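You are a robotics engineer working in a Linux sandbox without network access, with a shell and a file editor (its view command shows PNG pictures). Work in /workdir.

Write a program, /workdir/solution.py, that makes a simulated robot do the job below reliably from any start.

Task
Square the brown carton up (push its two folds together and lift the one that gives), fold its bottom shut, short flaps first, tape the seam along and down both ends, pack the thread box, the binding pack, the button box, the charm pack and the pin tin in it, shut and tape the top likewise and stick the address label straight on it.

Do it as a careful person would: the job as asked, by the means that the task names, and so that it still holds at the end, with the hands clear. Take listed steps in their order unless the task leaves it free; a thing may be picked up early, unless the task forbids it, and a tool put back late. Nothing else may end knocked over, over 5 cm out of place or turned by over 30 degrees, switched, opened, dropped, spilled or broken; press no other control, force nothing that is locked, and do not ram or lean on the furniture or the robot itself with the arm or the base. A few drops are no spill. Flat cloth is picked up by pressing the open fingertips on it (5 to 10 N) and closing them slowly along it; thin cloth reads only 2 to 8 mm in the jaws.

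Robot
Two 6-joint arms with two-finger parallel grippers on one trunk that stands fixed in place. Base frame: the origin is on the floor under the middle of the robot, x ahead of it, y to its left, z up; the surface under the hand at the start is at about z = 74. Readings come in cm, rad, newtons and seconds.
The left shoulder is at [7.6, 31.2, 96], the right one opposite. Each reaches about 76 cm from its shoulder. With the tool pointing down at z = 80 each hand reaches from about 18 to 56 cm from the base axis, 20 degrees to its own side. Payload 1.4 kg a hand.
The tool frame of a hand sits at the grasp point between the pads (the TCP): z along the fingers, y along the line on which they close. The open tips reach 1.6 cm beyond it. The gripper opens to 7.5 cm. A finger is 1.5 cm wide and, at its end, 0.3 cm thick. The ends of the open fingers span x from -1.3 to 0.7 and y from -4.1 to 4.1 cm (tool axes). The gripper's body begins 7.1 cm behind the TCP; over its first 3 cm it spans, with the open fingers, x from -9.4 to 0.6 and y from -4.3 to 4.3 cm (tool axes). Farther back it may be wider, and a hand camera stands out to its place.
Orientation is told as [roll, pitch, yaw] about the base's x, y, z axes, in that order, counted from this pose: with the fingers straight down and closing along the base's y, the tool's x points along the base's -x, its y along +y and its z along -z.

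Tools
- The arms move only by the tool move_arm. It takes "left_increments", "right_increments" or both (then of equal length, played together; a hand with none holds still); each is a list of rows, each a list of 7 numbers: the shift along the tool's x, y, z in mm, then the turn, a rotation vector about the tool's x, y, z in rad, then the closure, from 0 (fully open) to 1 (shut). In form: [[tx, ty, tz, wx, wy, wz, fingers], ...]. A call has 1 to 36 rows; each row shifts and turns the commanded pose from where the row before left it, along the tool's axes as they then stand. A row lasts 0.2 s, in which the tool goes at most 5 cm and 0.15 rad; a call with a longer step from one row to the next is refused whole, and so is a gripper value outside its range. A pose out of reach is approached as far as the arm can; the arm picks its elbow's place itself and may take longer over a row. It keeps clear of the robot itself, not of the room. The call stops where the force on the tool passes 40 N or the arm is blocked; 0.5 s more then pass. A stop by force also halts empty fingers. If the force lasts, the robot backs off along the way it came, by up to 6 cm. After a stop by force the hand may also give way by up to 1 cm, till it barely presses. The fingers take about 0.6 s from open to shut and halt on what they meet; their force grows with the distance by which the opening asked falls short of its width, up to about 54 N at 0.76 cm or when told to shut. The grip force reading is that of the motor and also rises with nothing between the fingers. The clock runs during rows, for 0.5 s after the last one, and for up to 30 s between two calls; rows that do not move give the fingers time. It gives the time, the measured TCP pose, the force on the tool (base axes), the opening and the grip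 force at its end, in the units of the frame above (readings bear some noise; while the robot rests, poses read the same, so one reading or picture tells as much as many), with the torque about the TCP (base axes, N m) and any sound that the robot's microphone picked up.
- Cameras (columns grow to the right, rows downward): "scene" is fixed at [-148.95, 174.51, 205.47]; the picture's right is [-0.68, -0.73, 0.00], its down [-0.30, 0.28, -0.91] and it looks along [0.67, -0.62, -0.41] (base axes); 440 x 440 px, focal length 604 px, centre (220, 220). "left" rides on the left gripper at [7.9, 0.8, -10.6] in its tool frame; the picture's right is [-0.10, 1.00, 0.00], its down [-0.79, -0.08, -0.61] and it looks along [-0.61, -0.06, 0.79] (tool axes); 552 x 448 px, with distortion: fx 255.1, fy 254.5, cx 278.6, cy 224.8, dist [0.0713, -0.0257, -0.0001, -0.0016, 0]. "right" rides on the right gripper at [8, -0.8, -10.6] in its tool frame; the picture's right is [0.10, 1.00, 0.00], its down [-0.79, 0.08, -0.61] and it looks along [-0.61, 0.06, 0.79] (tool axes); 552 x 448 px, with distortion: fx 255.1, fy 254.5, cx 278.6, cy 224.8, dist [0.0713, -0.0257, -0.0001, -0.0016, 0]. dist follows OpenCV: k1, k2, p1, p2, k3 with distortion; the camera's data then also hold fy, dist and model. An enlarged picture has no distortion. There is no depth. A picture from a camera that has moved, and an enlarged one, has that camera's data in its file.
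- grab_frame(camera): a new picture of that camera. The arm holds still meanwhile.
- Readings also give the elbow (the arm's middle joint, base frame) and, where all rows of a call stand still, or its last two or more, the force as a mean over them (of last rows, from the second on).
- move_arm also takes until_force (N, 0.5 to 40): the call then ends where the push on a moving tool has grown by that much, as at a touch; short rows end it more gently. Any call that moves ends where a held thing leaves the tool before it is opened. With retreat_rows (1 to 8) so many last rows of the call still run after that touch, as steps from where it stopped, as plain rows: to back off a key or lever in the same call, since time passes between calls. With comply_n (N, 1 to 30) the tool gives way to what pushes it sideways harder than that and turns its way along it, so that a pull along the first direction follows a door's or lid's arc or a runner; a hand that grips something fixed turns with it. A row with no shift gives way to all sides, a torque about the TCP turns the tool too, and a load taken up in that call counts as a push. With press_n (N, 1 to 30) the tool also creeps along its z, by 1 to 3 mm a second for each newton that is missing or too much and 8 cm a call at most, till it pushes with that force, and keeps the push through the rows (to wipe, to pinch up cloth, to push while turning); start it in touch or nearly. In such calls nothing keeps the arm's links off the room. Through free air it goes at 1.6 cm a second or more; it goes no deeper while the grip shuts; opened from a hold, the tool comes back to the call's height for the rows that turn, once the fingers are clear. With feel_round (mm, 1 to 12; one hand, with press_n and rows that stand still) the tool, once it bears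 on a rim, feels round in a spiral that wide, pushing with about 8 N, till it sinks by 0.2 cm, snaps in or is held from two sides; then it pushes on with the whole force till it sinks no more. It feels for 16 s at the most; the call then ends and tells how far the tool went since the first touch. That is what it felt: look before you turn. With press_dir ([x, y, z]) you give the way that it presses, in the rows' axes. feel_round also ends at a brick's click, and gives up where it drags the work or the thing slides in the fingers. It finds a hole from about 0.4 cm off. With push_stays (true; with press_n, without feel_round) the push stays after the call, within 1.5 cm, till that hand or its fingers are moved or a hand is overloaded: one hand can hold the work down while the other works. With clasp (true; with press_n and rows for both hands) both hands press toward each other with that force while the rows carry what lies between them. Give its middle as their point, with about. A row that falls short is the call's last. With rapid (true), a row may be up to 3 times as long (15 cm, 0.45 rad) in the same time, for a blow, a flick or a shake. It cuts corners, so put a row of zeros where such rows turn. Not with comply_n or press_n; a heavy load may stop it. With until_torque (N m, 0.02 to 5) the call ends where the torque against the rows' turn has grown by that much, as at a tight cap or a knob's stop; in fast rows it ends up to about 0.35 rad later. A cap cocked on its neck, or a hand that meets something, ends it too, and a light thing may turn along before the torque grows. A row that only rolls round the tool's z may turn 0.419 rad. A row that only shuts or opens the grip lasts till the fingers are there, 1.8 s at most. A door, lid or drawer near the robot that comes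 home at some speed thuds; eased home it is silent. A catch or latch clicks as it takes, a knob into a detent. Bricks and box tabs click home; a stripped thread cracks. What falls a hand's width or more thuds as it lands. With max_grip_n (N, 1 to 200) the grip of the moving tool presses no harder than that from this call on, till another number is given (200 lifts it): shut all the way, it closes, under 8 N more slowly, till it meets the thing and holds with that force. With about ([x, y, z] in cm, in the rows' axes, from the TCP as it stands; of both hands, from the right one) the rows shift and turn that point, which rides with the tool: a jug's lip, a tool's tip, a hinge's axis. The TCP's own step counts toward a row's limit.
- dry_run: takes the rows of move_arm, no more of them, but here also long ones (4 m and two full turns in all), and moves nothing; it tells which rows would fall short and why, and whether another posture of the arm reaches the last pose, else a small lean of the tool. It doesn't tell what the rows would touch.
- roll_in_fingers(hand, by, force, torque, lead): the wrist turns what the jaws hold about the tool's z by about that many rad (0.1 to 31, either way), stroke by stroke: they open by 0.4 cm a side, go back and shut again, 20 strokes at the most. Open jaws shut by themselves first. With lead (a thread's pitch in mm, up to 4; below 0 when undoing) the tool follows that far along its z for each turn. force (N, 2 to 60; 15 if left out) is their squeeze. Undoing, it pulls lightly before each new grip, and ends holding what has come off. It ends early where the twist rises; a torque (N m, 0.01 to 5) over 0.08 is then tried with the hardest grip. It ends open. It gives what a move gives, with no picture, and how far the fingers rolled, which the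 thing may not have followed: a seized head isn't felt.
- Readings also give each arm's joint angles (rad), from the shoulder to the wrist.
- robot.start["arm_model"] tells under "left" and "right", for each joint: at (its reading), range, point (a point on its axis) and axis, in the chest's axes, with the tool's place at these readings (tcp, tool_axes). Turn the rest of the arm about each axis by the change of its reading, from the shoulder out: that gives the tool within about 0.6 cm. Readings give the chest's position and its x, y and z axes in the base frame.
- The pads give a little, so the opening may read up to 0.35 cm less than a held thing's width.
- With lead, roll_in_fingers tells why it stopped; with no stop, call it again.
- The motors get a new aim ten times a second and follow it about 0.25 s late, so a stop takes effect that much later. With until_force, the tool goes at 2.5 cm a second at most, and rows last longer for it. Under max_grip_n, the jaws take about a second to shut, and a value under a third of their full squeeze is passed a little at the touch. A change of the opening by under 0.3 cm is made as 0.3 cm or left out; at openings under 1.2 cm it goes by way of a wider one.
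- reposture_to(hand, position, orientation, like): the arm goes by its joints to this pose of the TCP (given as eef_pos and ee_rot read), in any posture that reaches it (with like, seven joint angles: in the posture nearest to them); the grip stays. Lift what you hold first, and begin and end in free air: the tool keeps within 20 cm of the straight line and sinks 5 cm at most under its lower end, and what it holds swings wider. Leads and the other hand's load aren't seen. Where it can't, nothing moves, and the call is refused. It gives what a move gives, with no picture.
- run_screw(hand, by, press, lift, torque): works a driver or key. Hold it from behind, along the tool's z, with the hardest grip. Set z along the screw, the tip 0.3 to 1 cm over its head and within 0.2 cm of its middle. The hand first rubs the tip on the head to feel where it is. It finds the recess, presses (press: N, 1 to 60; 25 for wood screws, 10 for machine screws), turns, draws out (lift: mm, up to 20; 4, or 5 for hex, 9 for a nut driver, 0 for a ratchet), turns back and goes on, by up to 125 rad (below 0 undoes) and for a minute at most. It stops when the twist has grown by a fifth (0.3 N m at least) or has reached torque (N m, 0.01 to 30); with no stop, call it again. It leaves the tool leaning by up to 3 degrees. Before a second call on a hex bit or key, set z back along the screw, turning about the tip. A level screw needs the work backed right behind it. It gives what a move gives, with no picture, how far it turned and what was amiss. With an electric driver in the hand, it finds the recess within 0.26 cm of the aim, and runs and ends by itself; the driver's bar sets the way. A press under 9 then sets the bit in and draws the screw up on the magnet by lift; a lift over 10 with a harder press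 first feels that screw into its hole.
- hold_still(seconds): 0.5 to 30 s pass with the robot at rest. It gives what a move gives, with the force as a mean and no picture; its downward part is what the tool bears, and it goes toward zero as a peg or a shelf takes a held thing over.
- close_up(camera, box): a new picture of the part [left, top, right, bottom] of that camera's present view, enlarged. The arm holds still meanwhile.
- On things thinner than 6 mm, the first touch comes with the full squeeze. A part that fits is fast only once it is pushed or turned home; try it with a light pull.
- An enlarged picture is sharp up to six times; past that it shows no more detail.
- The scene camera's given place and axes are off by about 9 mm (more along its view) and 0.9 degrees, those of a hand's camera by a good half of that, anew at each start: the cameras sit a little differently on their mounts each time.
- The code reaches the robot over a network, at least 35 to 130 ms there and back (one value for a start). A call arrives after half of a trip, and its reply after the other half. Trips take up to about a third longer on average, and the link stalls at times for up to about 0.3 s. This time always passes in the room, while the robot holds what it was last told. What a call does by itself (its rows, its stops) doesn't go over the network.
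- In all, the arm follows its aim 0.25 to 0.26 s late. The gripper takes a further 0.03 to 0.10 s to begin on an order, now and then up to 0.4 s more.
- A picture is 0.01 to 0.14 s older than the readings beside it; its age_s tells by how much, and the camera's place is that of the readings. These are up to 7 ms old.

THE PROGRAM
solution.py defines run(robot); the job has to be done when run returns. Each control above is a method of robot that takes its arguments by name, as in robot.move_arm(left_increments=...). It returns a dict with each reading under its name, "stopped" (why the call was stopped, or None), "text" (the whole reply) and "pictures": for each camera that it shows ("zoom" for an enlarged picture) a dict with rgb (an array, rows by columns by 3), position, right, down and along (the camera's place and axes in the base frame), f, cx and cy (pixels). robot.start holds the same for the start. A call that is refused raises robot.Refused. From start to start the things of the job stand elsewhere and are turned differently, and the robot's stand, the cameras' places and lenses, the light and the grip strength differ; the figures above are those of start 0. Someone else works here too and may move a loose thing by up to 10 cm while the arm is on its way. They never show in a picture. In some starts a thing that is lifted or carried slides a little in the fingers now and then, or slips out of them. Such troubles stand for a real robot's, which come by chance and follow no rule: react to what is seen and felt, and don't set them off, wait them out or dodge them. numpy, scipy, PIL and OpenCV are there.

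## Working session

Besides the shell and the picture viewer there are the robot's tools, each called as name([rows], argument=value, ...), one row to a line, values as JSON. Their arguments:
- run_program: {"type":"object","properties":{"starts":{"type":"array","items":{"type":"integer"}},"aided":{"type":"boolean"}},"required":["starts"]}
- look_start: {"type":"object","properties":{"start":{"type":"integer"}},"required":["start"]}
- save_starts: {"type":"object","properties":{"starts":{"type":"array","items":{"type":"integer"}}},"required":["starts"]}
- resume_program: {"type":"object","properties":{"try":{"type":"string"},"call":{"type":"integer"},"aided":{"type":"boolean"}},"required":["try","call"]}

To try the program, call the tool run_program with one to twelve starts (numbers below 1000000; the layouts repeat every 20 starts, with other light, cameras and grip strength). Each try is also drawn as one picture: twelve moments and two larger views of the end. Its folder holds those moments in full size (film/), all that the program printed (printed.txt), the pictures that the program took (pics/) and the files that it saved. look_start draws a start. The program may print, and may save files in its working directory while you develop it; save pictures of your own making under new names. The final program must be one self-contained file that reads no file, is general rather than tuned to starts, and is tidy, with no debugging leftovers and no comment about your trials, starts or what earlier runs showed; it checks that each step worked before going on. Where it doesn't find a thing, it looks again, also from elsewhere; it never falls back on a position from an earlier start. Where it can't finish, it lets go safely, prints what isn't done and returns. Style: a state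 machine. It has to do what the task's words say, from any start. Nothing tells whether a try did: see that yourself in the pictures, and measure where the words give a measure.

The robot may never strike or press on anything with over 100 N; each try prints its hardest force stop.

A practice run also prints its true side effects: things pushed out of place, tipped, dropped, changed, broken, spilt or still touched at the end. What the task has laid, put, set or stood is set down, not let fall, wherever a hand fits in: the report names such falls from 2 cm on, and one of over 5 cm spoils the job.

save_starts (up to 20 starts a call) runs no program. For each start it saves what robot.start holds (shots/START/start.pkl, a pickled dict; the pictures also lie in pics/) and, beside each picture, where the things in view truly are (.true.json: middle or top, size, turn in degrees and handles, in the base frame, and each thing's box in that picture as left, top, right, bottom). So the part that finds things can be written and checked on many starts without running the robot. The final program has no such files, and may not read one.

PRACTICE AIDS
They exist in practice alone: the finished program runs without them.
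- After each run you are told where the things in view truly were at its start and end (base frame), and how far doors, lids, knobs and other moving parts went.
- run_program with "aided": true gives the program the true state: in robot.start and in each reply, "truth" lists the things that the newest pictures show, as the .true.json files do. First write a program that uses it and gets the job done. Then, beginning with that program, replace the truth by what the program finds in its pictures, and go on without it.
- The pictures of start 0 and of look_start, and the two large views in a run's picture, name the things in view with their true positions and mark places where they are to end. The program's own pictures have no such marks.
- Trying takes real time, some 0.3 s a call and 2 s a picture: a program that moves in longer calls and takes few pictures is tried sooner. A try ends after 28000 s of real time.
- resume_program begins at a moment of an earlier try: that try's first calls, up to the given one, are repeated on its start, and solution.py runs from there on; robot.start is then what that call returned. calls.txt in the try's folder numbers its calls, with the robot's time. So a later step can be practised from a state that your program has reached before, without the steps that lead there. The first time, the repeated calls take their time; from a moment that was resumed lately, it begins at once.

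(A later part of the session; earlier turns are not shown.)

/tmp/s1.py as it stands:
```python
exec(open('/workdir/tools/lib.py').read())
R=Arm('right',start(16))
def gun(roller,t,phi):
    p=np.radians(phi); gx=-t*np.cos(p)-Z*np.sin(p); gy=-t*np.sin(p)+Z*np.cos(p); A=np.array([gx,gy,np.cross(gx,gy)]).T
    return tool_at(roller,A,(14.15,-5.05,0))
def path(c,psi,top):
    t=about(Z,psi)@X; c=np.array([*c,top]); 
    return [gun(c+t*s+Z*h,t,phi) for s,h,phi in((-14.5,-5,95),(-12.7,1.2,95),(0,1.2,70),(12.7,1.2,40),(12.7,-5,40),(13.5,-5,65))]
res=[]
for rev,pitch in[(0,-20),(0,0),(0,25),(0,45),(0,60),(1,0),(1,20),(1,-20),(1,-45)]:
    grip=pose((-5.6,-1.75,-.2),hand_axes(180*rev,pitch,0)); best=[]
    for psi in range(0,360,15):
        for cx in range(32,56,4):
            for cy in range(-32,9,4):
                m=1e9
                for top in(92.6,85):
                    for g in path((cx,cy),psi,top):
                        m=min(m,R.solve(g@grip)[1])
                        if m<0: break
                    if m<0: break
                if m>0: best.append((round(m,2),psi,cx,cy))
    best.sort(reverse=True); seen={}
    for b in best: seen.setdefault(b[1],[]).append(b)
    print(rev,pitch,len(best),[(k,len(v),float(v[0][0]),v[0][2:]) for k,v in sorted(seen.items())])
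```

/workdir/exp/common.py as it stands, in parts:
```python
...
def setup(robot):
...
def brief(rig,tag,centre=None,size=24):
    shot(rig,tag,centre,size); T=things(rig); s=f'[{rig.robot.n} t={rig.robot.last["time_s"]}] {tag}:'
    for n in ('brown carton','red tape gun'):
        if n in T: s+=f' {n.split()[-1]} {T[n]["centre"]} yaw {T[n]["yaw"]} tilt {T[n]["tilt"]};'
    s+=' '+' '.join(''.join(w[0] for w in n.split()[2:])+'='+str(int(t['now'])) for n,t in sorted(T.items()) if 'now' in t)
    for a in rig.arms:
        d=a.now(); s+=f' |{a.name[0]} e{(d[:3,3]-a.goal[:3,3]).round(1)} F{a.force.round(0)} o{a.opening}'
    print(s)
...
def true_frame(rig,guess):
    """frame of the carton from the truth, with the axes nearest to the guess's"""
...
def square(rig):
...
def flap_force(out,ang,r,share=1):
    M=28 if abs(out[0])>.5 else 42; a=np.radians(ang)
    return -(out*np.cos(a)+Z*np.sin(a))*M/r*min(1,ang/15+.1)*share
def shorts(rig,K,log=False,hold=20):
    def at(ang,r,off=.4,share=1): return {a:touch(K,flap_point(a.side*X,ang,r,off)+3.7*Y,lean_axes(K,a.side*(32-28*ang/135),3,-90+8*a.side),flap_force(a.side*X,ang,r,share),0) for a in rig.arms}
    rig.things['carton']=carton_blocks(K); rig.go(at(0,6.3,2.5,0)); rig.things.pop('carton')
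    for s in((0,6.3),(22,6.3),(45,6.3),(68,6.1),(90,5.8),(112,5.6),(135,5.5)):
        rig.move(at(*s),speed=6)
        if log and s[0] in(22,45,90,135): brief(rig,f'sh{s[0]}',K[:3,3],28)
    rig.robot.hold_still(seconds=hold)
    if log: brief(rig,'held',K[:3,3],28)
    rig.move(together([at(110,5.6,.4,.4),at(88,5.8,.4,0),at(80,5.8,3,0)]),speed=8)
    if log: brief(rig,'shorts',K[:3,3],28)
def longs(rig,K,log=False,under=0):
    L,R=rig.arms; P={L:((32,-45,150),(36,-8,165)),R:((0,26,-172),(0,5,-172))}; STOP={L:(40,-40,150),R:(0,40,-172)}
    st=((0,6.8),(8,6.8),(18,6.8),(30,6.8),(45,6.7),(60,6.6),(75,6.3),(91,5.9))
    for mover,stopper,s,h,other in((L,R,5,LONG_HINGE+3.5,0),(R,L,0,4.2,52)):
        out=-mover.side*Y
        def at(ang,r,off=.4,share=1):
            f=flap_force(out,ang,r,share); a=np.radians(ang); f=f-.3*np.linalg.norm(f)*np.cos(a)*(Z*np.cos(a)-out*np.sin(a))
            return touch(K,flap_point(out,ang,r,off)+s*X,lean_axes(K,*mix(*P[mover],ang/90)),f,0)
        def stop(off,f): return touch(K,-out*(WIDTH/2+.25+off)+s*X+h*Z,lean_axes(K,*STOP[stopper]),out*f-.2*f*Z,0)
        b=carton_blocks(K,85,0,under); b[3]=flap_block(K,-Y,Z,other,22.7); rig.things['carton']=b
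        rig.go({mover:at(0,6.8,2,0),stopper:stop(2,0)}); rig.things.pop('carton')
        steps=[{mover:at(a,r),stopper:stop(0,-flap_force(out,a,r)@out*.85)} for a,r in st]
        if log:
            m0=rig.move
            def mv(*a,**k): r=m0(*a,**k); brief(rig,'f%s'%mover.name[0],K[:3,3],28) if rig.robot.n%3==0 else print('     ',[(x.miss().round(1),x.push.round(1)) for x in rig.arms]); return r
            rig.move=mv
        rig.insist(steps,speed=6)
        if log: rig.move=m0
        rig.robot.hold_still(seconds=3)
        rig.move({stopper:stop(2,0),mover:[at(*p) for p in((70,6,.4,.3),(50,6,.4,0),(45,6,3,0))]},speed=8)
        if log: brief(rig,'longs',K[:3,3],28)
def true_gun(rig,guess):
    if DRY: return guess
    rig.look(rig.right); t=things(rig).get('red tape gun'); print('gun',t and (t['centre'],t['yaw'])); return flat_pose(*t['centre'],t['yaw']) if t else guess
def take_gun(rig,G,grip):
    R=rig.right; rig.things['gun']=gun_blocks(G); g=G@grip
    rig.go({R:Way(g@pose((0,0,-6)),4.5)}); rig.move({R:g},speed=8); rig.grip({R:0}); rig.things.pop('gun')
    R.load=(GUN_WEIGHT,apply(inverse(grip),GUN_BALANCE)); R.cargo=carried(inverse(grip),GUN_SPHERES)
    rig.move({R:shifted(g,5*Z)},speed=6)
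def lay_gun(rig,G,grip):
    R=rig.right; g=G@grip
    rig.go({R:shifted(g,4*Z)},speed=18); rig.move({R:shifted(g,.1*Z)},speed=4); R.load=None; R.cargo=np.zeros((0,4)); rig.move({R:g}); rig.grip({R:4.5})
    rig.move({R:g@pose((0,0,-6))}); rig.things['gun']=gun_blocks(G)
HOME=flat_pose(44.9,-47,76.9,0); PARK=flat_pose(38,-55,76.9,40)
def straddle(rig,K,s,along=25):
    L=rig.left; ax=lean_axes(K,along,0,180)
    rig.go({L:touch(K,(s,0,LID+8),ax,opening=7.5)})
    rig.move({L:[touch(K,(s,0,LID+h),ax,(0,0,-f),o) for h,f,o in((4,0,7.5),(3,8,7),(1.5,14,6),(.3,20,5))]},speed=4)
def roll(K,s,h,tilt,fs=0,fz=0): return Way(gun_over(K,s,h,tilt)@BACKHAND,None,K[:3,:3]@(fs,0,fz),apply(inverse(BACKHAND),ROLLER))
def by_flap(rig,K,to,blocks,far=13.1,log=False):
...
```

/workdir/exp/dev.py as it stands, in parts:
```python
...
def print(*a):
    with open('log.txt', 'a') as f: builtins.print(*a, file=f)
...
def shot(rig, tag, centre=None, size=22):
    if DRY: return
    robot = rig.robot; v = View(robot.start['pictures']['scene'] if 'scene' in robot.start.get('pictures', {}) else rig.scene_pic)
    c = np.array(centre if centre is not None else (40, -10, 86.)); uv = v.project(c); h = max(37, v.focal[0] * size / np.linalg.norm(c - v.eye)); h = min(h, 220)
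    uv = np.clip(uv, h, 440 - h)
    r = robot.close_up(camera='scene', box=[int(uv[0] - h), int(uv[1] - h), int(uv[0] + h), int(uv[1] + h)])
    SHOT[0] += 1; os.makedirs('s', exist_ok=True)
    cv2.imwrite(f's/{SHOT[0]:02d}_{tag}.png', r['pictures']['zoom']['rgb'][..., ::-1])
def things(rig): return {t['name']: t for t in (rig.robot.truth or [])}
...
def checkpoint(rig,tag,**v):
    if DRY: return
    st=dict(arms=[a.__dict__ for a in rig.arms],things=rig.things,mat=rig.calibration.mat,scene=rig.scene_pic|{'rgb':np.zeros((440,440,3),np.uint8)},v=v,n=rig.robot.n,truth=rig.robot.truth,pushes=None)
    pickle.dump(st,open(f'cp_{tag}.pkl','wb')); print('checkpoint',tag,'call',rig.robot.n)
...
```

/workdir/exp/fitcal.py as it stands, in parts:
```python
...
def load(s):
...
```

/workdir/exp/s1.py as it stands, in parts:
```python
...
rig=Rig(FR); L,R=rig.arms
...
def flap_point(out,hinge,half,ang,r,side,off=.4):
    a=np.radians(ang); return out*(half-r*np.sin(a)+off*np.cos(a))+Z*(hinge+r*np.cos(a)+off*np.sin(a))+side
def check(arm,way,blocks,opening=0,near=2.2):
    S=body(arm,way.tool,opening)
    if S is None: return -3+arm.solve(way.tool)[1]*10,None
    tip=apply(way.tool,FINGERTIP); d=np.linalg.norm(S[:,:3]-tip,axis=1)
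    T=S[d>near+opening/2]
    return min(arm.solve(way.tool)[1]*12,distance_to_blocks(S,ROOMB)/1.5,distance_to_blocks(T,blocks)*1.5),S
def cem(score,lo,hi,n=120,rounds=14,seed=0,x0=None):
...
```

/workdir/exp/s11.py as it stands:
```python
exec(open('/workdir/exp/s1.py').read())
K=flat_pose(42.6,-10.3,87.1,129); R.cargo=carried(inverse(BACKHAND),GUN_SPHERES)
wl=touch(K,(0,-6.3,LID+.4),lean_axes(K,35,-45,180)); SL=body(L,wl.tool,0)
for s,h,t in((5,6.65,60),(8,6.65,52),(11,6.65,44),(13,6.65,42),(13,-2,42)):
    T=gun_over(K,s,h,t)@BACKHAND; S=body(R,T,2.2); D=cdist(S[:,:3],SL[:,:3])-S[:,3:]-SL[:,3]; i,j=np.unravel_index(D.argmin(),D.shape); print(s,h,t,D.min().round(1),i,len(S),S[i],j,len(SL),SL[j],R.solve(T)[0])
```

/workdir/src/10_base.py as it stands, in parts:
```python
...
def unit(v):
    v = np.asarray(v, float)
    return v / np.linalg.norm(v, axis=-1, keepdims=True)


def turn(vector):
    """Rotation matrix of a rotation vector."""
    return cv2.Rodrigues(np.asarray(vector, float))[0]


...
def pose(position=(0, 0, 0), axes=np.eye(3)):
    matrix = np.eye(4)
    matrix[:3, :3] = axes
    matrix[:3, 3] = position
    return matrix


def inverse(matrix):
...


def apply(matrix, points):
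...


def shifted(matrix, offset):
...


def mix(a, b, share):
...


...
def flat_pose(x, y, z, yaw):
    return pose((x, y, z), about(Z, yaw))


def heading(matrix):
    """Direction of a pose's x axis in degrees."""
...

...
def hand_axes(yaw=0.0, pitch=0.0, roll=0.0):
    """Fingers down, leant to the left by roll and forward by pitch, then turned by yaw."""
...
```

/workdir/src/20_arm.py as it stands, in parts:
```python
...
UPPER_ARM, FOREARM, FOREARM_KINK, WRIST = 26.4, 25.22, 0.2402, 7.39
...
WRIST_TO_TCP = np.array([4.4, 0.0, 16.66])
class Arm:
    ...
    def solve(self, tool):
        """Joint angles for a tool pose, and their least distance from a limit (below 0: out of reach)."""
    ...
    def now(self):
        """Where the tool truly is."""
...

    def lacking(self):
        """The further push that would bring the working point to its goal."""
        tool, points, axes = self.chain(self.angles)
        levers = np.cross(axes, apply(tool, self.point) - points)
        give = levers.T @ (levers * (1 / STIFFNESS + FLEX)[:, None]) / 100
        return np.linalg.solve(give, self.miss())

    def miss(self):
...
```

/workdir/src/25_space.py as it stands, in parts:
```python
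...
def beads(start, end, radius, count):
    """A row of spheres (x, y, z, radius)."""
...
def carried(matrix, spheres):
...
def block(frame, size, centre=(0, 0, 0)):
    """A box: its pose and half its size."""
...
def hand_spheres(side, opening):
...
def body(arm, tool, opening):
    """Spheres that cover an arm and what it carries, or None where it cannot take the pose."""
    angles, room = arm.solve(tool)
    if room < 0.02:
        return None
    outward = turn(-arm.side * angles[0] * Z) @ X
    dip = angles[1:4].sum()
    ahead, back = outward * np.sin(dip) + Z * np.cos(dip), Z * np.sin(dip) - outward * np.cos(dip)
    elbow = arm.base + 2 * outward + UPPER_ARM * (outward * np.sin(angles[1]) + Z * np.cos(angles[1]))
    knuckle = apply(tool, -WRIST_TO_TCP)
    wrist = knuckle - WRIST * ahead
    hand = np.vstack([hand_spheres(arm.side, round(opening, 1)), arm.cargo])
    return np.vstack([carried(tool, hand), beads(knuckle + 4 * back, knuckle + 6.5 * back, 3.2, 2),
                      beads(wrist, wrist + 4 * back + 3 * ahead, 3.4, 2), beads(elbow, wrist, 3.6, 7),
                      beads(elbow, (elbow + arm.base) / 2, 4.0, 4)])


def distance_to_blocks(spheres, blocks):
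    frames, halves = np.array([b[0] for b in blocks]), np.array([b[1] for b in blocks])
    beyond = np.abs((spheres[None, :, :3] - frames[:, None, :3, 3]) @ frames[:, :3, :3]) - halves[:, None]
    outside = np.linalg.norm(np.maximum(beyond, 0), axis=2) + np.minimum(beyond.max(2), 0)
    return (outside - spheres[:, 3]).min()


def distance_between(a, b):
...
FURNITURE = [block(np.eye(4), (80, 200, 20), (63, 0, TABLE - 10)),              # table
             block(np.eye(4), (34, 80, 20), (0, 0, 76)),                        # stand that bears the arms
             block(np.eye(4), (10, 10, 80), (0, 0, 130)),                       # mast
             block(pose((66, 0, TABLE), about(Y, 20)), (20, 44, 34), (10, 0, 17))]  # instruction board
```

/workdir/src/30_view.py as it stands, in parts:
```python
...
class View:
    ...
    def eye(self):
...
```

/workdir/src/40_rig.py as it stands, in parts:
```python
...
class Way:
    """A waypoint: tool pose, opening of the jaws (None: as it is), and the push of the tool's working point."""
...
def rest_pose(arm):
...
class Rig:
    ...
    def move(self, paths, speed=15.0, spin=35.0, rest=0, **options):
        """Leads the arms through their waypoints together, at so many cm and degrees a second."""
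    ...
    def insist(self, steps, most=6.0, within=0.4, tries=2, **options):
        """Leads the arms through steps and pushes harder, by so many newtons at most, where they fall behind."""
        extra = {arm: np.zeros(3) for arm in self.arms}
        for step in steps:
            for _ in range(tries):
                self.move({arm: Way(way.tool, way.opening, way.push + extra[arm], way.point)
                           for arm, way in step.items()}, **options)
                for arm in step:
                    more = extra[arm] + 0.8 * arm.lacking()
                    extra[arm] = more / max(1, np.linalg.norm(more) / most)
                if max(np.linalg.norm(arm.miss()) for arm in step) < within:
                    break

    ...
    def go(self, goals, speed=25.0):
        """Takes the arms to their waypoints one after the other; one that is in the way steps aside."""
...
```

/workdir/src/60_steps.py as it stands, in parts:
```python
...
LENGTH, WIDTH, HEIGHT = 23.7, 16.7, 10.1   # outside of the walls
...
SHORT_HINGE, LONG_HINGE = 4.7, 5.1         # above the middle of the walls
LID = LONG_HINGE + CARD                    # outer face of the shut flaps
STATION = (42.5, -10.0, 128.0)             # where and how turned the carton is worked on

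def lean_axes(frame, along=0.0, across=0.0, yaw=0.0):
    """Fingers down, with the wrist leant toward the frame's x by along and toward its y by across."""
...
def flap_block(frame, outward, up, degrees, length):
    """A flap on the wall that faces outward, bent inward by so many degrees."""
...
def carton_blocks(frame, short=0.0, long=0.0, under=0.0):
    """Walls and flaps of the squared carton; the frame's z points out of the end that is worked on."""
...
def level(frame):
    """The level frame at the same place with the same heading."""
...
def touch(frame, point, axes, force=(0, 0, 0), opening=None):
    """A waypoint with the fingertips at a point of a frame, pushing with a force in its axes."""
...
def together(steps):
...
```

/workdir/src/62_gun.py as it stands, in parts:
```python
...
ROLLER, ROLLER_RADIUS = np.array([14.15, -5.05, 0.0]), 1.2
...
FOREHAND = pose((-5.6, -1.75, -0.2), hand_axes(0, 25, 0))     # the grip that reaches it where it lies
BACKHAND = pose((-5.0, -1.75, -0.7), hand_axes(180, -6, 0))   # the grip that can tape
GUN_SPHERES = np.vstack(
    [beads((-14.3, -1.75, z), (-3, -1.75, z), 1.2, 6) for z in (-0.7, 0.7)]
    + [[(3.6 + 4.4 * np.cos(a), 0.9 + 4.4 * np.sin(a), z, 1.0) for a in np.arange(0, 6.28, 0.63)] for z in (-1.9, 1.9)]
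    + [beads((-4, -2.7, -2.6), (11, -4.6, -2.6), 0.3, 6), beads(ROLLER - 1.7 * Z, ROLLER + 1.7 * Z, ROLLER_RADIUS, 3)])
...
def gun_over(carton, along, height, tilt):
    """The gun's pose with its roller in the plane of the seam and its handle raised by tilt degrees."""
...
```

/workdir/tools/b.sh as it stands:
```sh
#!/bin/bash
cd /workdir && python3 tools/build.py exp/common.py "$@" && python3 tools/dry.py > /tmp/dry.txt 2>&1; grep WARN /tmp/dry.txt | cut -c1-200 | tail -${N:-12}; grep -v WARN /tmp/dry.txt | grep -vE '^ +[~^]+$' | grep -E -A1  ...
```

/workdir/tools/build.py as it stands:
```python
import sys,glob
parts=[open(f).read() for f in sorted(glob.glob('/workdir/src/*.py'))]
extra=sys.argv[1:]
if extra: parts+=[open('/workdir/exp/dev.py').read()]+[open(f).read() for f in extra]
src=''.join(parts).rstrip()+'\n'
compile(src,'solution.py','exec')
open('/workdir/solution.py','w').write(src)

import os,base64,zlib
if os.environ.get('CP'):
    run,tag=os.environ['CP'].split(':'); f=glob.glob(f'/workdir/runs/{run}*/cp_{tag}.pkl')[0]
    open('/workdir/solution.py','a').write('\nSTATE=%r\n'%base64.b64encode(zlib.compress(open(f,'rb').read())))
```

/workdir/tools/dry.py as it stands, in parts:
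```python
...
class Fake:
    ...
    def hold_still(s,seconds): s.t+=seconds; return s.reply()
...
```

View /workdir/runs/037_start16/film.png

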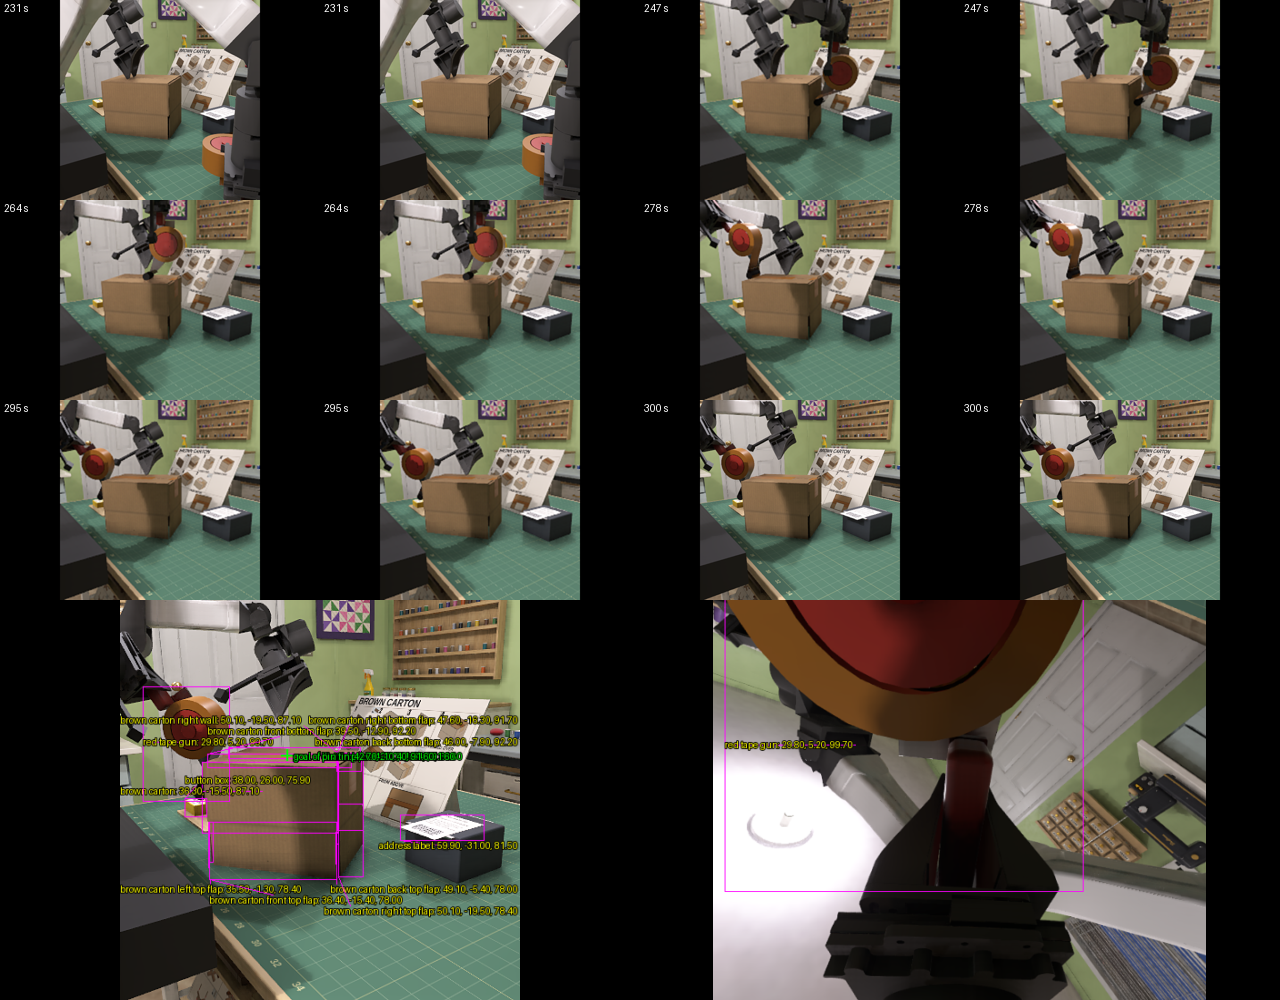

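```bash
cd /workdir && cat > exp/s12.py <<'E'
exec(open('/workdir/exp/s1.py').read())
rig.things.pop('gun'); rig.things['feeder']=[block(np.eye(4),(14.5,12,7.6),(61.3,-31,77.8))]
ROOMB=FURNITURE+[b for v in rig.things.values() for b in v]
E=LENGTH/2+1.2;T=LID+1.2
def score(p,show=False):
    out=[];names=[]; grip=pose((p[8],-1.75,-.7),hand_axes(180,p[9],0)); R.cargo=carried(inverse(grip),GUN_SPHERES)
    for z,u in((87.1,0),(79.5,90)):
        K=flat_pose(p[0],p[1],z,p[2]); B=carton_blocks(K,90,90,u)
        wl=touch(K,(p[3],-6,LID+.4),lean_axes(K,*p[4:7])); c,SL=check(L,wl,B); out.append(c); names.append('L')
        if SL is None: return c-5
        for s,h,t in((-E-2,LID-6.5,p[10]),(-E,T,p[10]-5),(0,T,70),(6,T,55),(E,T,p[7]),(E,LID-8.5,p[7]),(E+1,LID-8.5,60),(E+4,LID-6,55)):
            g=gun_over(K,s,h,t)@grip; S=body(R,g,2.2); m=R.solve(g)[1]
            if S is None: out.append(-3+m*10); names.append('r'); continue
            out+=[m*14,distance_to_blocks(S,ROOMB[1:])/1.3,(distance_between(S,SL)-1)/2.2 if s>=0 else 9]; names+=['m','room','arms']
            c=apply(g,(8,-.8,-10.6)); out.append(max(c[0]-21,c[2]-88)); names.append('cam')
    if show: print([(n,i,round(float(v),1)) for i,(n,v) in enumerate(zip(names,out)) if v<min(out)+.8])
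    return min(out)
score(np.array([42.5,-10,128,0,35,-45,180,42,-5,-6,97]),True)
for seed in range(3):
    v,p=cem(score,[39,-16,112,-8,0,-60,90,34,-6,-15,96],[47,-6,155,9,60,0,270,47,-4.5,0,104],n=100,rounds=22,seed=seed); print(round(v,2),p); score(p,True)
E
time python3 exp/s12.py
```

```text
[('arms', 19, 0.1), ('arms', 23, 0.1), ('arms', 31, -0.2), ('arms', 52, -0.4)]
1.84 [ 45.6  -6.2 140.4   1.6  22.9 -56.5 214.8  45.6  -5.6 -12.2  96. ]
[('L', 0, 2.1), ('arms', 11, 1.8), ('arms', 15, 1.8), ('room', 18, 2.3), ('arms', 19, 2.3), ('room', 22, 2.3), ('arms', 23, 2.0), ('arms', 27, 2.3), ('room', 30, 2.2), ('arms', 31, 2.4), ('L', 33, 2.1), ('room', 35, 1.8), ('arms', 44, 1.8), ('arms', 48, 1.8), ('room', 51, 2.3), ('arms', 52, 2.3), ('room', 55, 2.3), ('arms', 56, 2.4), ('cam', 57, 2.0), ('arms', 60, 2.3), ('room', 63, 2.2), ('arms', 64, 2.0)]
1.75 [ 44.2  -8.5 146.8   1.9  16.9 -50.9 170.8  46.1  -5.9 -12.2  96. ]
[('L', 0, 1.9), ('arms', 11, 1.8), ('arms', 15, 1.8), ('room', 18, 2.0), ('room', 22, 2.0), ('room', 30, 1.7), ('L', 33, 1.9), ('room', 35, 1.7), ('arms', 44, 1.8), ('arms', 48, 1.8), ('room', 51, 2.0), ('room', 55, 2.0), ('cam', 57, 1.7), ('room', 63, 1.7)]
1.8 [ 44.3  -7.4 144.7   1.4  18.2 -47.4 177.6  46.5  -5.7  -4.7  96.6]
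[('L', 0, 2.1), ('arms', 11, 1.8), ('arms', 15, 1.8), ('room', 30, 2.1), ('L', 33, 2.1), ('room', 35, 1.9), ('arms', 44, 1.8), ('arms', 48, 1.8), ('m', 54, 2.5), ('cam', 57, 1.8), ('room', 63, 2.1)]
real	0m26.985s
user	0m27.145s
sys	0m0.028s
```

```bash
cd /workdir && ls shots; python3 - <<'E'
import json,glob,numpy as np
for s in range(20):
    T={}
    for f in glob.glob(f'shots/{s}/**/*.true.json',recursive=True):
        d=json.load(open(f)); d=d if isinstance(d,list) else d.get('things',d)
        for t in d: T[t['name']]=t
    if s>10: break
    b=T.get('order board'); out=f'{s}: '
    if b:
        a=np.radians(b['yaw']); R=np.array([[np.cos(a),-np.sin(a)],[np.sin(a),np.cos(a)]]); c=np.array([[1,1],[1,-1]])*np.array(b['size'][:2])/2@R.T+b['centre'][:2]; out+=f"board {b['centre'][:2]} {b['yaw']} near corners {c.round(1).tolist()}"
    for n in('address label','red tape gun','thread box','pin tin','button box','charm pack','binding pack'):
        if n in T: out+=f" {n[:3]} {T[n]['centre'][:2]} {T[n]['yaw']:.0f}"
    print(out)
E
```

```text
0
1
10
11
12
13
14
15
16
17
18
19
2
3
4
5
6
7
8
9
0: board [48.4, 20.2] -103.0 near corners [[58.8, 7.5], [33.5, 13.4]] add [60.0, -30.3] -102 red [44.8, -47.2] 2 thr [58.1, 22.6] -103 pin [41.1, 15.8] -103 but [40.9, 27.7] -103 cha [52.8, 12.8] -103 bin [49.4, 24.6] -103
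1:  add [62.3, -30.8] -81 thr [56.9, 26.5] -91 pin [41.7, 16.2] -91 but [38.9, 27.8] -91 cha [53.7, 15.8] -91 bin [47.9, 26.6] -91
2: board [47.4, 20.0] -89.0 near corners [[60.6, 10.2], [34.6, 9.8]] add [62.1, -31.2] -104 thr [56.3, 24.6] -89 pin [41.4, 14.0] -89 but [38.3, 25.4] -89 cha [53.4, 13.9] -89 bin [47.3, 24.5] -89
3:  add [59.4, -30.1] -114 thr [57.3, 25.7] -94 pin [41.6, 16.4] -94 but [39.4, 28.1] -94 cha [53.5, 15.3] -94 bin [48.3, 26.4] -94
4: board [47.0, 20.5] -90.0 near corners [[60.0, 10.5], [34.0, 10.5]] add [58.2, -29.9] -87 thr [56.0, 25.0] -90 pin [41.0, 14.5] -90 but [38.0, 26.0] -90 cha [53.0, 14.3] -90 bin [47.0, 25.0] -90
5: board [47.0, 20.5] -90.0 near corners [[60.0, 10.5], [34.0, 10.5]] add [57.5, -28.7] -94 thr [56.0, 25.0] -90 pin [41.0, 14.5] -90 but [38.0, 26.0] -90 cha [53.0, 14.3] -90 bin [47.0, 25.0] -90
6:  add [59.5, -32.8] -83 thr [56.0, 25.0] -90 pin [41.0, 14.5] -90 but [38.0, 26.0] -90 cha [53.0, 14.3] -90 bin [47.0, 25.0] -90
7: board [46.2, 19.3] -80.0 near corners [[60.7, 11.7], [35.1, 7.2]] add [59.5, -30.1] -82 red [44.8, -47.3] -4 thr [54.3, 25.2] -80 pin [41.3, 12.4] -80 but [36.4, 23.2] -80 cha [53.1, 14.2] -80 bin [45.4, 23.7] -80
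8:  add [59.7, -29.4] -99 thr [55.1, 28.6] -83 pin [41.4, 16.4] -83 but [37.1, 27.5] -83 cha [53.3, 17.6] -83 bin [46.1, 27.6] -83
9: board [47.9, 22.8] -90.0 near corners [[60.9, 12.8], [34.9, 12.8]] add [61.9, -31.2] -86 red [42.2, -48.0] 0 thr [56.9, 27.2] -90 pin [41.9, 16.8] -90 but [38.9, 28.3] -90 cha [53.9, 16.5] -90 bin [47.9, 27.3] -90
10:  add [59.9, -31.0] -90 thr [56.0, 25.0] -90 pin [41.0, 14.5] -90 but [38.0, 26.0] -90 cha [53.0, 14.3] -90 bin [47.0, 25.0] -90
```

```bash
cd /workdir && sed -i 's/^STATION = (42.5, -10.0, 128.0)/STATION = (44.0, -9.0, 142.0) /' src/60_steps.py && cat > exp/s13.py <<'E'
exec(open('/workdir/exp/s1.py').read())
rig.things.pop('gun'); rig.things['feeder']=[block(np.eye(4),(17,15,7.6),(60.3,-31,77.8))]
ROOMB=FURNITURE+[b for v in rig.things.values() for b in v]
Ks=[(flat_pose(*STATION[:2],87.1,STATION[2]),0),(flat_pose(*STATION[:2],79.5,STATION[2]),90)]
def cam(way,arm):
    c=apply(way.tool,(8,.8*arm.side,-10.6)); return max(c[0]-22,c[2]-90)/2
def sp(out,ang,r,off=.4): return flap_point(out,4.7,11.675,ang,r,0,off)
def score(p,show=False):
    out=[]; P={L:(p[0:3],p[3:6]),R:(p[6:9],p[9:12])}
    for K,u in Ks:
        for a,r in((0,6.3),(45,6.3),(90,5.8),(135,5.5)):
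            B=carton_blocks(K,a,0,u); S={}
            for arm in(L,R):
                w=touch(K,sp(arm.side*X,a,r)+p[12]*Y,lean_axes(K,*mix(*P[arm],a/135))); c,S[arm]=check(arm,w,B); out+=[c,cam(w,arm)]
            if S[L] is not None and S[R] is not None: out.append(distance_between(S[L],S[R])/2)
            else: out.append(-3)
    if show: print(np.round(out,1).reshape(-1,5).T)
    return min(min(out),1.2)-.002*(abs(p[2]-p[5])+abs(p[8]-p[11]))-.003*(abs(p[0]-30)+abs(p[6]+30)+abs(p[1])+abs(p[7])+abs(p[4])+abs(p[10]))-.02*abs(p[12])
if __name__=='__main__':
  for seed,(yl,yr) in enumerate(((-90,-90),(-90,-180),(180,-180),(180,-90))):
    v,p=cem(score,[10,-25,yl-45,-10,-20,yl-45,-45,-15,yr-45,-25,-15,yr-45,-4],[45,25,yl+45,25,20,yl+45,-5,35,yr+45,10,25,yr+45,4],n=90,rounds=16,seed=seed); print(round(v,2),p); score(p,True)
E
time python3 exp/s13.py
```

```text
0.65 [  31.7  -10.1 -116.4   12.6    8.7 -111.5  -19.1   35.   -65.3   -0.8    1.7  -48.5    2.9]
[[ 1.   2.7  2.9  1.   1.   2.7  2.9  1. ]
 [ 8.6  8.1  6.1  4.   4.8  4.3  2.4  1.9]
 [ 1.   2.6  1.4  1.   1.   2.6  1.4  1. ]
 [14.4 12.8 12.5 13.7 14.4 12.8 12.5 13.7]
 [10.5  4.4  1.1  1.  10.5  4.4  1.1  1. ]]
0.1 [  12.8   -3.8 -119.9   23.7  -11.9 -105.9   -8.    23.  -184.3    9.4   -3.8 -181.9    3.5]
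[[ 0.9  2.1  0.7  0.5  0.9  2.1  0.7  0.5]
 [ 9.7  8.9  6.7  4.8  5.9  5.1  2.9  2.2]
 [ 0.5  1.9  0.6  0.5  0.5  1.9  0.6  0.5]
 [10.4  9.3  8.2  8.9 10.4  8.7  8.2  8.9]
 [ 6.4  2.5  0.5  1.5  6.4  2.5  0.5  1.5]]
0.22 [  29.4  -13.5  205.4   12.9    2.8  206.6   -5.8   23.3 -190.1    9.6    3.2 -156.9   -0.1]
[[ 1.5  2.7  2.8  0.8  1.5  2.7  2.8  0.8]
 [ 7.7  7.4  5.7  4.1  3.9  3.6  3.5  2.9]
 [ 0.5  1.8  3.5  0.6  0.5  1.8  3.5  0.6]
 [11.6  9.4  8.5  8.9 11.6  9.4  8.5  8.9]
 [ 6.8  2.2  0.5  0.6  6.8  2.2  0.5  0.6]]
0.44 [ 28.8  -0.2 180.1  15.1   3.8 183.4  -9.4  28.7 -45.1  -8.7  22.9 -95.5   2.1]
[[ 2.8  3.4  2.3  0.9  2.8  3.4  2.3  0.9]
 [ 7.4  7.1  5.4  3.9  3.6  3.3  3.4  2.9]
 [ 0.8  2.3  0.9  0.9  0.8  2.3  0.9  0.9]
 [15.3 12.4 10.6 10.2 15.3 12.4 10.6 10.2]
 [ 6.8  2.3  1.2  2.7  6.8  2.3  1.2  2.9]]
real	0m34.164s
user	0m34.243s
sys	0m0.040s
```

```bash
cd /workdir && python3 - <<'E'
p='src/25_space.py'; s=open(p).read()
a=s.index("    outward = turn(-arm.side"); b=s.index("def distance_to_blocks")
s=s[:a]+'''    outward = turn(-arm.side * angles[0] * Z) @ X
    upper, fore, ahead = (outward * np.sin(dip) + Z * np.cos(dip) for dip in np.cumsum(angles[1:4]))
    across = np.cross(Z, outward)
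    back = np.cross(ahead, across)
    elbow = arm.base + 2 * outward + UPPER_ARM * upper
    knuckle = apply(tool, -WRIST_TO_TCP)
    wrist = knuckle - WRIST * ahead
    hand = np.vstack([hand_spheres(arm.side, round(opening, 1)), arm.cargo])
    return np.vstack([carried(tool, hand), beads(knuckle + 4 * back, knuckle + 6.5 * back, 3.2, 2),
                      beads(wrist, wrist + 4 * back + 3 * ahead, 3.4, 2), beads(wrist - 23 * fore, wrist, 3.8, 7),
                      beads(elbow - 1.5 * across, elbow + 1.5 * across, 4.4, 2),
                      beads(elbow, (elbow + arm.base) / 2, 4.0, 4)])


'''+s[b:]
open(p,'w').write(s)
E
python3 - <<'E'
import numpy as np
o=np.array([1.,0,0]);Z=np.array([0,0,1.]);dip=2.0
ahead=o*np.sin(dip)+Z*np.cos(dip); print(Z*np.sin(dip)-o*np.cos(dip),np.cross(ahead,np.cross(Z,o)))
E
python3 exp/s11.py
sed -i 's/^score(np.array(\[42.5.*$//; s/cem(score,\[39,-16,112,-8,0,-60,90,34,-6,-15,96\],\[47,-6,155,9,60,0,270,47,-4.5,0,104\]/cem(score,[42,-11,130,-8,0,-55,120,34,-5.8,-12,96],[45,-8.5,150,9,60,0,240,46,-4.5,0,104]/' exp/s12.py; python3 exp/s12.py
```

```text
[0.41614684 0.         0.90929743] [ 0.41614684 -0.          0.90929743]
5 6.65 60 4.7 83 103 [40.8 -5.3 93.8  1.2] 0 62 [46.8 -4.1 94.5  0.3] [ 1.  -0.3  2.2 -0.3  1.9 -0.5]
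8 6.65 52 4.9 45 103 [ 28.7   7.9 118.2   1.2] 50 62 [ 32.9  16.6 116.    3.8] [ 1.2 -0.2  2.2 -0.4  2.1 -0.6]
11 6.65 44 1.6 45 103 [ 24.8  12.8 115.9   1.2] 56 62 [ 26.4  18.2 111.3   4.4] [ 1.3 -0.1  2.2 -0.5  2.3 -0.7]
13 6.65 42 0.0 46 103 [ 24.1  13.7 113.7   1.2] 56 62 [ 26.4  18.2 111.3   4.4] [ 1.4  0.   2.1 -0.5  2.4 -0.8]
13 -2 42 1.0 45 103 [ 23.   15.  106.6   1.2] 56 62 [ 26.4  18.2 111.3   4.4] [ 1.4  0.2  2.3 -0.9  2.4 -0.8]
1.57 [ 43.6 -10.2 150.   -3.1  16.4 -55.  230.9  45.7  -5.8 -12.   96.2]
[('L', 0, 1.7), ('arms', 11, 1.7), ('room', 18, 2.0), ('room', 22, 2.0), ('room', 30, 1.8), ('L', 33, 1.9), ('room', 35, 1.6), ('arms', 44, 1.7), ('room', 51, 2.0), ('room', 55, 2.0), ('cam', 57, 1.6), ('room', 63, 1.8)]
1.74 [ 44.2  -8.7 146.8   1.8  16.3 -47.5 172.9  45.4  -4.6  -6.6  96. ]
[('L', 0, 2.1), ('arms', 11, 1.7), ('arms', 15, 1.8), ('L', 33, 2.1), ('room', 35, 1.7), ('arms', 44, 1.7), ('arms', 48, 1.8), ('m', 54, 1.8), ('cam', 57, 1.8)]
1.53 [ 44.6  -9.2 146.1   6.2  23.3 -38.1 158.1  44.4  -5.7  -5.5  96. ]
[('arms', 11, 1.7), ('arms', 15, 1.5), ('arms', 19, 2.0), ('arms', 23, 2.0), ('arms', 27, 1.5), ('arms', 31, 2.2), ('room', 35, 1.5), ('arms', 44, 1.7), ('arms', 48, 1.5), ('arms', 52, 2.0), ('m', 54, 1.7), ('arms', 56, 2.0), ('cam', 57, 1.6), ('arms', 60, 1.5), ('arms', 64, 2.2)]
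```

```bash
cd /workdir && sed -i 's/^STATION = (44.0, -9.0, 142.0) /STATION = (44.0, -8.8, 145.0) /' src/60_steps.py && cat > exp/s14.py <<'E'
import sys
exec(open('/workdir/exp/s13.py').read().split("if __name__")[0]); shorts_score=score
def fp(out,ang,r,off=.4): return flap_point(out,5.1,8.175,ang,r,0,off)
def blocks(K,near,far,under):
    b=carton_blocks(K,88,0,under); b[3]=flap_block(K,-Y,Z,far,22.7); b[9]=flap_block(K,Y,Z,near,22.7); return b
def long_score(mover,stopper,h,other):
    o=-mover.side*Y
    def score(p,show=False):
        out=[]
        for K,u in Ks:
            bl=lambda a: blocks(K,*((a,other) if mover is R else (other,a)),u)
            wl=touch(K,-o*8.65+h*Z+p[6]*X,lean_axes(K,*p[7:10])); cl,SL=check(stopper,wl,bl(0)); out+=[cl,cam(wl,stopper)]
            for a,r in((0,6.8),(45,6.7),(92,5.8)):
                w=touch(K,fp(o,a,r)+p[6]*X,lean_axes(K,*mix(p[:3],p[3:6],a/92))); c,S=check(mover,w,bl(a)); out+=[min(c,cam(w,mover))]
                out.append(distance_between(S,SL)/2 if S is not None and SL is not None else -3)
        if show: print(np.round(out,1))
        return min(min(out),1.4)-.003*(np.hypot(p[0],p[1]+25*mover.side)+np.hypot(p[3],p[4]+5*mover.side))-.03*abs(p[6])-.002*abs(p[2]-p[5])-.002*abs(p[8]+35*stopper.side)
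    return score
if sys.argv[1]=='a':
  for seed in range(2):
    v,p=cem(shorts_score,[10,-25,-135,-10,-20,-135,-45,-15,-120,-25,-15,-120,-4],[45,25,-45,25,20,-45,-5,40,-30,10,25,-30,4],n=100,rounds=22,seed=seed); print('shorts',round(v,2),p); shorts_score(p,True)
else:
  for seed in range(2):
    sc=long_score(L,R,8.6,0); v,p=cem(sc,[-10,-55,140,-10,-30,140,-5,-30,10,-210],[50,0,220,50,20,220,7,30,55,-140],n=80,rounds=16,seed=seed); print('far',round(v,2),p); sc(p,True)
    sc=long_score(R,L,4.2,52); v,p=cem(sc,[-30,0,-210,-30,-20,-210,-5,-10,-55,140],[30,55,-140,30,30,-140,7,50,-10,220],n=80,rounds=16,seed=seed); print('near',round(v,2),p); sc(p,True)
E
python3 exp/s14.py a > /tmp/a.txt & python3 exp/s14.py b; wait; cat /tmp/a.txt
```

```text
far 1.21 [  25.3  -38.8  145.1   23.8    4.3  145.3    0.1   19.9   48.5 -207. ]
[1.8 6.9 1.5 9.5 1.9 6.3 2.9 2.6 1.8 3.1 1.8 9.5 2.6 6.3 2.9 2.6]
near 1.38 [   3.7   29.8 -159.5    0.     4.9 -161.5    0.1   19.4  -34.8  147.2]
[ 2.2 12.   2.1  8.3  3.   5.   3.1  3.   2.2 12.   2.1  8.3  3.   5.   3.1  3. ]
far 1.22 [  26.   -40.7  195.6   23.7    6.3  196.7   -0.   -15.1   38.6 -205.1]
[1.6 9.1 1.6 9.4 1.8 6.5 2.3 3.9 1.6 5.3 1.6 9.4 2.3 6.5 3.  3.9]
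near 1.33 [  -1.4   42.4 -167.9   -1.     8.2 -167.2    0.    34.1  -34.4  214.2]
[ 1.5  8.2  2.3 10.1  3.1  7.2  3.6  5.5  1.5  8.2  2.3 10.1  3.1  7.2  3.6  5.5]
shorts 0.81 [ 37.7 -18.6 -89.    2.1  -6.7 -87.6 -15.9  30.6 -45.4  -0.6   1.9 -80.4   3.9]
[[ 1.5  2.5  1.6  1.3  1.5  2.5  1.6  1.3]
 [ 9.8  9.5  7.6  5.6  6.   5.7  4.3  4.5]
 [ 1.2  1.8  1.2  1.2  1.2  1.8  1.2  1.2]
 [15.9 13.1 11.5 11.5 15.9 13.1 11.5 11.5]
 [ 8.6  4.8  2.1  1.3 10.2  4.8  2.1  1.3]]
shorts 0.76 [  34.1    0.7 -110.6    9.5   12.4 -116.2  -13.    32.7  -43.5  -10.     7.5  -58.5    2.1]
[[ 1.7  3.2  2.5  1.1  1.7  3.2  2.5  1.1]
 [ 8.   7.6  5.7  3.9  4.2  3.8  2.4  2.1]
 [ 1.1  2.7  1.4  1.1  1.1  2.7  1.4  1.1]
 [16.2 14.2 13.4 14.1 16.2 14.2 13.4 14.1]
 [ 9.4  4.   1.1  1.5  9.6  4.   1.1  1.5]]
```

```bash
cd /workdir && python3 - <<'E'
p='src/20_arm.py'; s=open(p).read()
s=s.replace('''    def lacking(self):
        """The further push that would bring the working point to its goal."""''','''    def effort(self, shift):
        """The further push that would shift the working point so."""''').replace("return np.linalg.solve(give, self.miss())","return np.linalg.solve(give, shift)")
open(p,'w').write(s)
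p='src/40_rig.py'; s=open(p).read()
s=s.replace("0.8 * arm.lacking()","0.8 * arm.effort(arm.miss())")
open(p,'w').write(s)
p='exp/common.py'; s=open(p).read()
s=s.replace("P={L:((32,-45,150),(36,-8,165)),R:((0,26,-172),(0,5,-172))}; STOP={L:(40,-40,150),R:(0,40,-172)}","P={L:((26,-40,148),(24,2,148)),R:((2,32,-162),(0,5,-162))}; STOP={L:(22,-35,148),R:(10,44,155)}").replace("((L,R,5,LONG_HINGE+3.5,0)","((L,R,0,LONG_HINGE+3.5,0)")
a=s.index('def shorts'); b=s.index('def longs')
s=s[:a]+'''def shorts(rig,K,log=False,hold=6,under=0):
    L,R=rig.arms; P={L:((36,-14,-90),(3,-5,-88)),R:((-16,30,-46),(-1,2,-80))}
    def at(ang,r,off=.4,share=1): return {a:touch(K,flap_point(a.side*X,ang,r,off)+3.8*Y,lean_axes(K,*mix(*P[a],ang/135)),flap_force(a.side*X,ang,r,share),0) for a in rig.arms}
    rig.things['carton']=carton_blocks(K,0,0,under); rig.go(at(0,6.5,2.5,0)); rig.things.pop('carton')
    for g in(((0,6.5),(10,6.5),(22,6.5)),((45,6.3),(68,6.1)),((90,5.8),(112,5.6),(135,5.5))):
        rig.insist([at(*s) for s in g],most=3,tries=1,speed=6)
        if log: brief(rig,f'sh{g[-1][0]}',K[:3,3],28)
    rig.robot.hold_still(seconds=hold)
    rig.move(together([at(110,5.6,.4,.4),at(88,5.8,.4,0),at(80,5.8,3,0)]),speed=8)
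    if log: brief(rig,'shorts',K[:3,3],28)
'''+s[b:]
s=s.replace("        if log:\n            m0=","        if log>1:\n            m0=").replace("if log: rig.move=m0","if log>1: rig.move=m0")
s+='''def roller(rig,K): return apply(inverse(K)@rig.right.now()@inverse(BACKHAND),ROLLER)
def run_roller(rig,K,steps,normal=None,force=0,extra=None,log=True):
    R=rig.right; extra=np.zeros(3) if extra is None else extra
    for s,h,tilt in steps:
        w=roll(K,s,h,tilt); way=unit(apply(w.tool,w.point)-apply(R.goal,w.point)+1e-9)
        n=np.zeros(3) if normal is None else K[:3,:3]@normal
        for _ in range(3):
            r=rig.move({R:Way(w.tool,None,n*force+extra,w.point)},speed=4,spin=20); miss=R.miss(); miss-=n*(n@miss); behind=miss@way
            extra=extra+.7*R.effort(miss-way*min(behind,0)*.5); extra/=max(1,np.linalg.norm(extra)/6)
            if log: print('    roll',np.round((s,h,tilt),1),roller(rig,K).round(1),'extra',(K[:3,:3].T@extra).round(1),'F',(K[:3,:3].T@R.force).round(0),R.opening)
            if behind<.5: break
    return extra
def tape(rig,K,log=True):
    L,R=rig.arms; E=LENGTH/2+1.2; T=LID+1.2; c=K[:3,3]+5*Z; b=lambda t,c=c,s=20: log and brief(rig,t,c,s)
    rig.go({R:roll(K,-E-2.5,LID-6.5,96)},speed=15); rig.things.pop('carton'); checkpoint(rig,'before',K=K)
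    rig.move({R:[roll(K,-E,LID-6.5,96),roll(K,-E,LID-6.5,96,7)]},speed=3,rest=3); print('wall',roller(rig,K))
    x=run_roller(rig,K,[(-E,LID-h,96) for h in(4.5,2.5,1.2)],X,7); b('edge')
    x=run_roller(rig,K,[(-E,LID-.6,96)],X,1,x)
    x=run_roller(rig,K,[(-E+.3,LID+1,94),(-E+1.7,T+.1,92)],None,0,x); b('corner')
    x=run_roller(rig,K,[(-E+2.2,T,90),(-8,T,86),(-5,T,81),(-2.5,T,76)],-Z,11); b('top'); checkpoint(rig,'top',K=K)
    rig.move({L:[Way(L.goal),shifted(L.goal,K[:3,:3]@(3,-3,4))]},speed=6)
    ax=lean_axes(K,16,-47,173); rig.go({L:touch(K,(1.8,-6.3,LID+3),ax,opening=0)}); rig.move({L:[touch(K,(1.8,-6.3,LID+.4),ax,(0,0,-f)) for f in(0,15)]},speed=4)
    x=run_roller(rig,K,[(1,T,68),(4.5,T,59),(8,T,50),(10.5,T,45)],-Z,9,x); b('near')
    x=run_roller(rig,K,[(E-1.5,T,45)],-Z,2,x)
    x=run_roller(rig,K,[(E+.2,T-.2,45),(E+.2,LID-.8,45)],None,0,x); b('over')
    x=run_roller(rig,K,[(E,LID-h,45) for h in(1.5,4,6.5,8.3)],-X,7); c=apply(K,(E,0,0)); b('down',c,14); checkpoint(rig,'down',K=K)
    for t in(51,57,63,70):
        reach=max(1.2,-(apply(gun_over(np.eye(4),0,0,t),(13,-2.6,0)))[0])
        w=roll(K,LENGTH/2+reach,LID-8.3,t,-6); w.push=w.push+x; r=rig.move({R:w},speed=3,spin=15); b(f'cut{t}',c,14); print(roller(rig,K))
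        if 'snap' in r['text']: break
    rig.move({R:roll(K,E+4,LID-7,58)},speed=3); b('off',c,14)
    rig.move({L:[Way(L.goal),shifted(L.goal,(0,5,6))]},speed=6); b('end'); checkpoint(rig,'end',K=K)
'''
open(p,'w').write(s)
E
cat > exp/e19.py <<'E'
def run(robot):
    rig=setup(robot);L,R=rig.arms
    take_gun(rig,HOME,FOREHAND); lay_gun(rig,PARK,FOREHAND); G=true_gun(rig,PARK)
    rig.go({R:pose((38,-38,88),hand_axes())})
    square(rig); shot(rig,'sq'); K=true_frame(rig,pose((39.5,-8.5,82.4),np.array([Y,-Z,-X]).T)); rig.things['carton']=carton_blocks(K); rig.go({R:rest_pose(R)})
    K=level(by_flap(rig,K,flat_pose(*STATION[:2],87.1,STATION[2]),carton_blocks(K))); brief(rig,'up',K[:3,3],28); print(K[:3,3],heading(K)); checkpoint(rig,'up',K=K)
    shorts(rig,K,True); K=level(true_frame(rig,K)); print(K[:3,3],heading(K)); longs(rig,K,True)
    K=level(true_frame(rig,K)); print(K[:3,3],heading(K)); rig.things['carton']=carton_blocks(K,90,50); take_gun(rig,G,BACKHAND)
    straddle(rig,K,5,25); rig.things['carton']=carton_blocks(K,90,90); brief(rig,'straddle',K[:3,3],28)
    K=level(true_frame(rig,K)); tape(rig,K)
E
tools/b.sh exp/e19.py; grep 'no way' /tmp/dry/log.txt
```

```text
WARN [('take_gun', 972), ('grip', 701)] {'right gun': -1.1}
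WARN [('run', 1038), ('square', 891)] {'left items': -0.0}
WARN [('run', 1038), ('square', 896)] {'left items': -0.0}
WARN [('run', 1038), ('square', 897)] {'left items': -0.0}
WARN [('take_gun', 972), ('grip', 701)] {'right gun': -1.1}
WARN [('tape', 1021), ('run_roller', 1009)] {'arms': -0.8}
WARN [('run', 1043), ('tape', 1022)] {'arms': -0.8}
dry ok, t=270
```

```bash
cd /workdir && sed -i 's/straddle(rig,K,5,25)/straddle(rig,K,6,30)/' exp/e19.py && sed -i 's/(-5,T,81),(-2.5,T,76)\]/(-4.5,T,84)]/; s/(-8,T,86)/(-8,T,88)/; s/\[(1,T,68)/[(-1.5,T,76),(1.5,T,68)/' exp/common.py && tools/b.sh exp/e19.py; grep 'no way' /tmp/dry/log.txt
```

```text
WARN [('take_gun', 972), ('grip', 701)] {'right gun': -1.1}
WARN [('run', 1038), ('square', 891)] {'left items': -0.0}
WARN [('run', 1038), ('square', 896)] {'left items': -0.0}
WARN [('run', 1038), ('square', 897)] {'left items': -0.0}
WARN [('take_gun', 972), ('grip', 701)] {'right gun': -1.1}
dry ok, t=270
```

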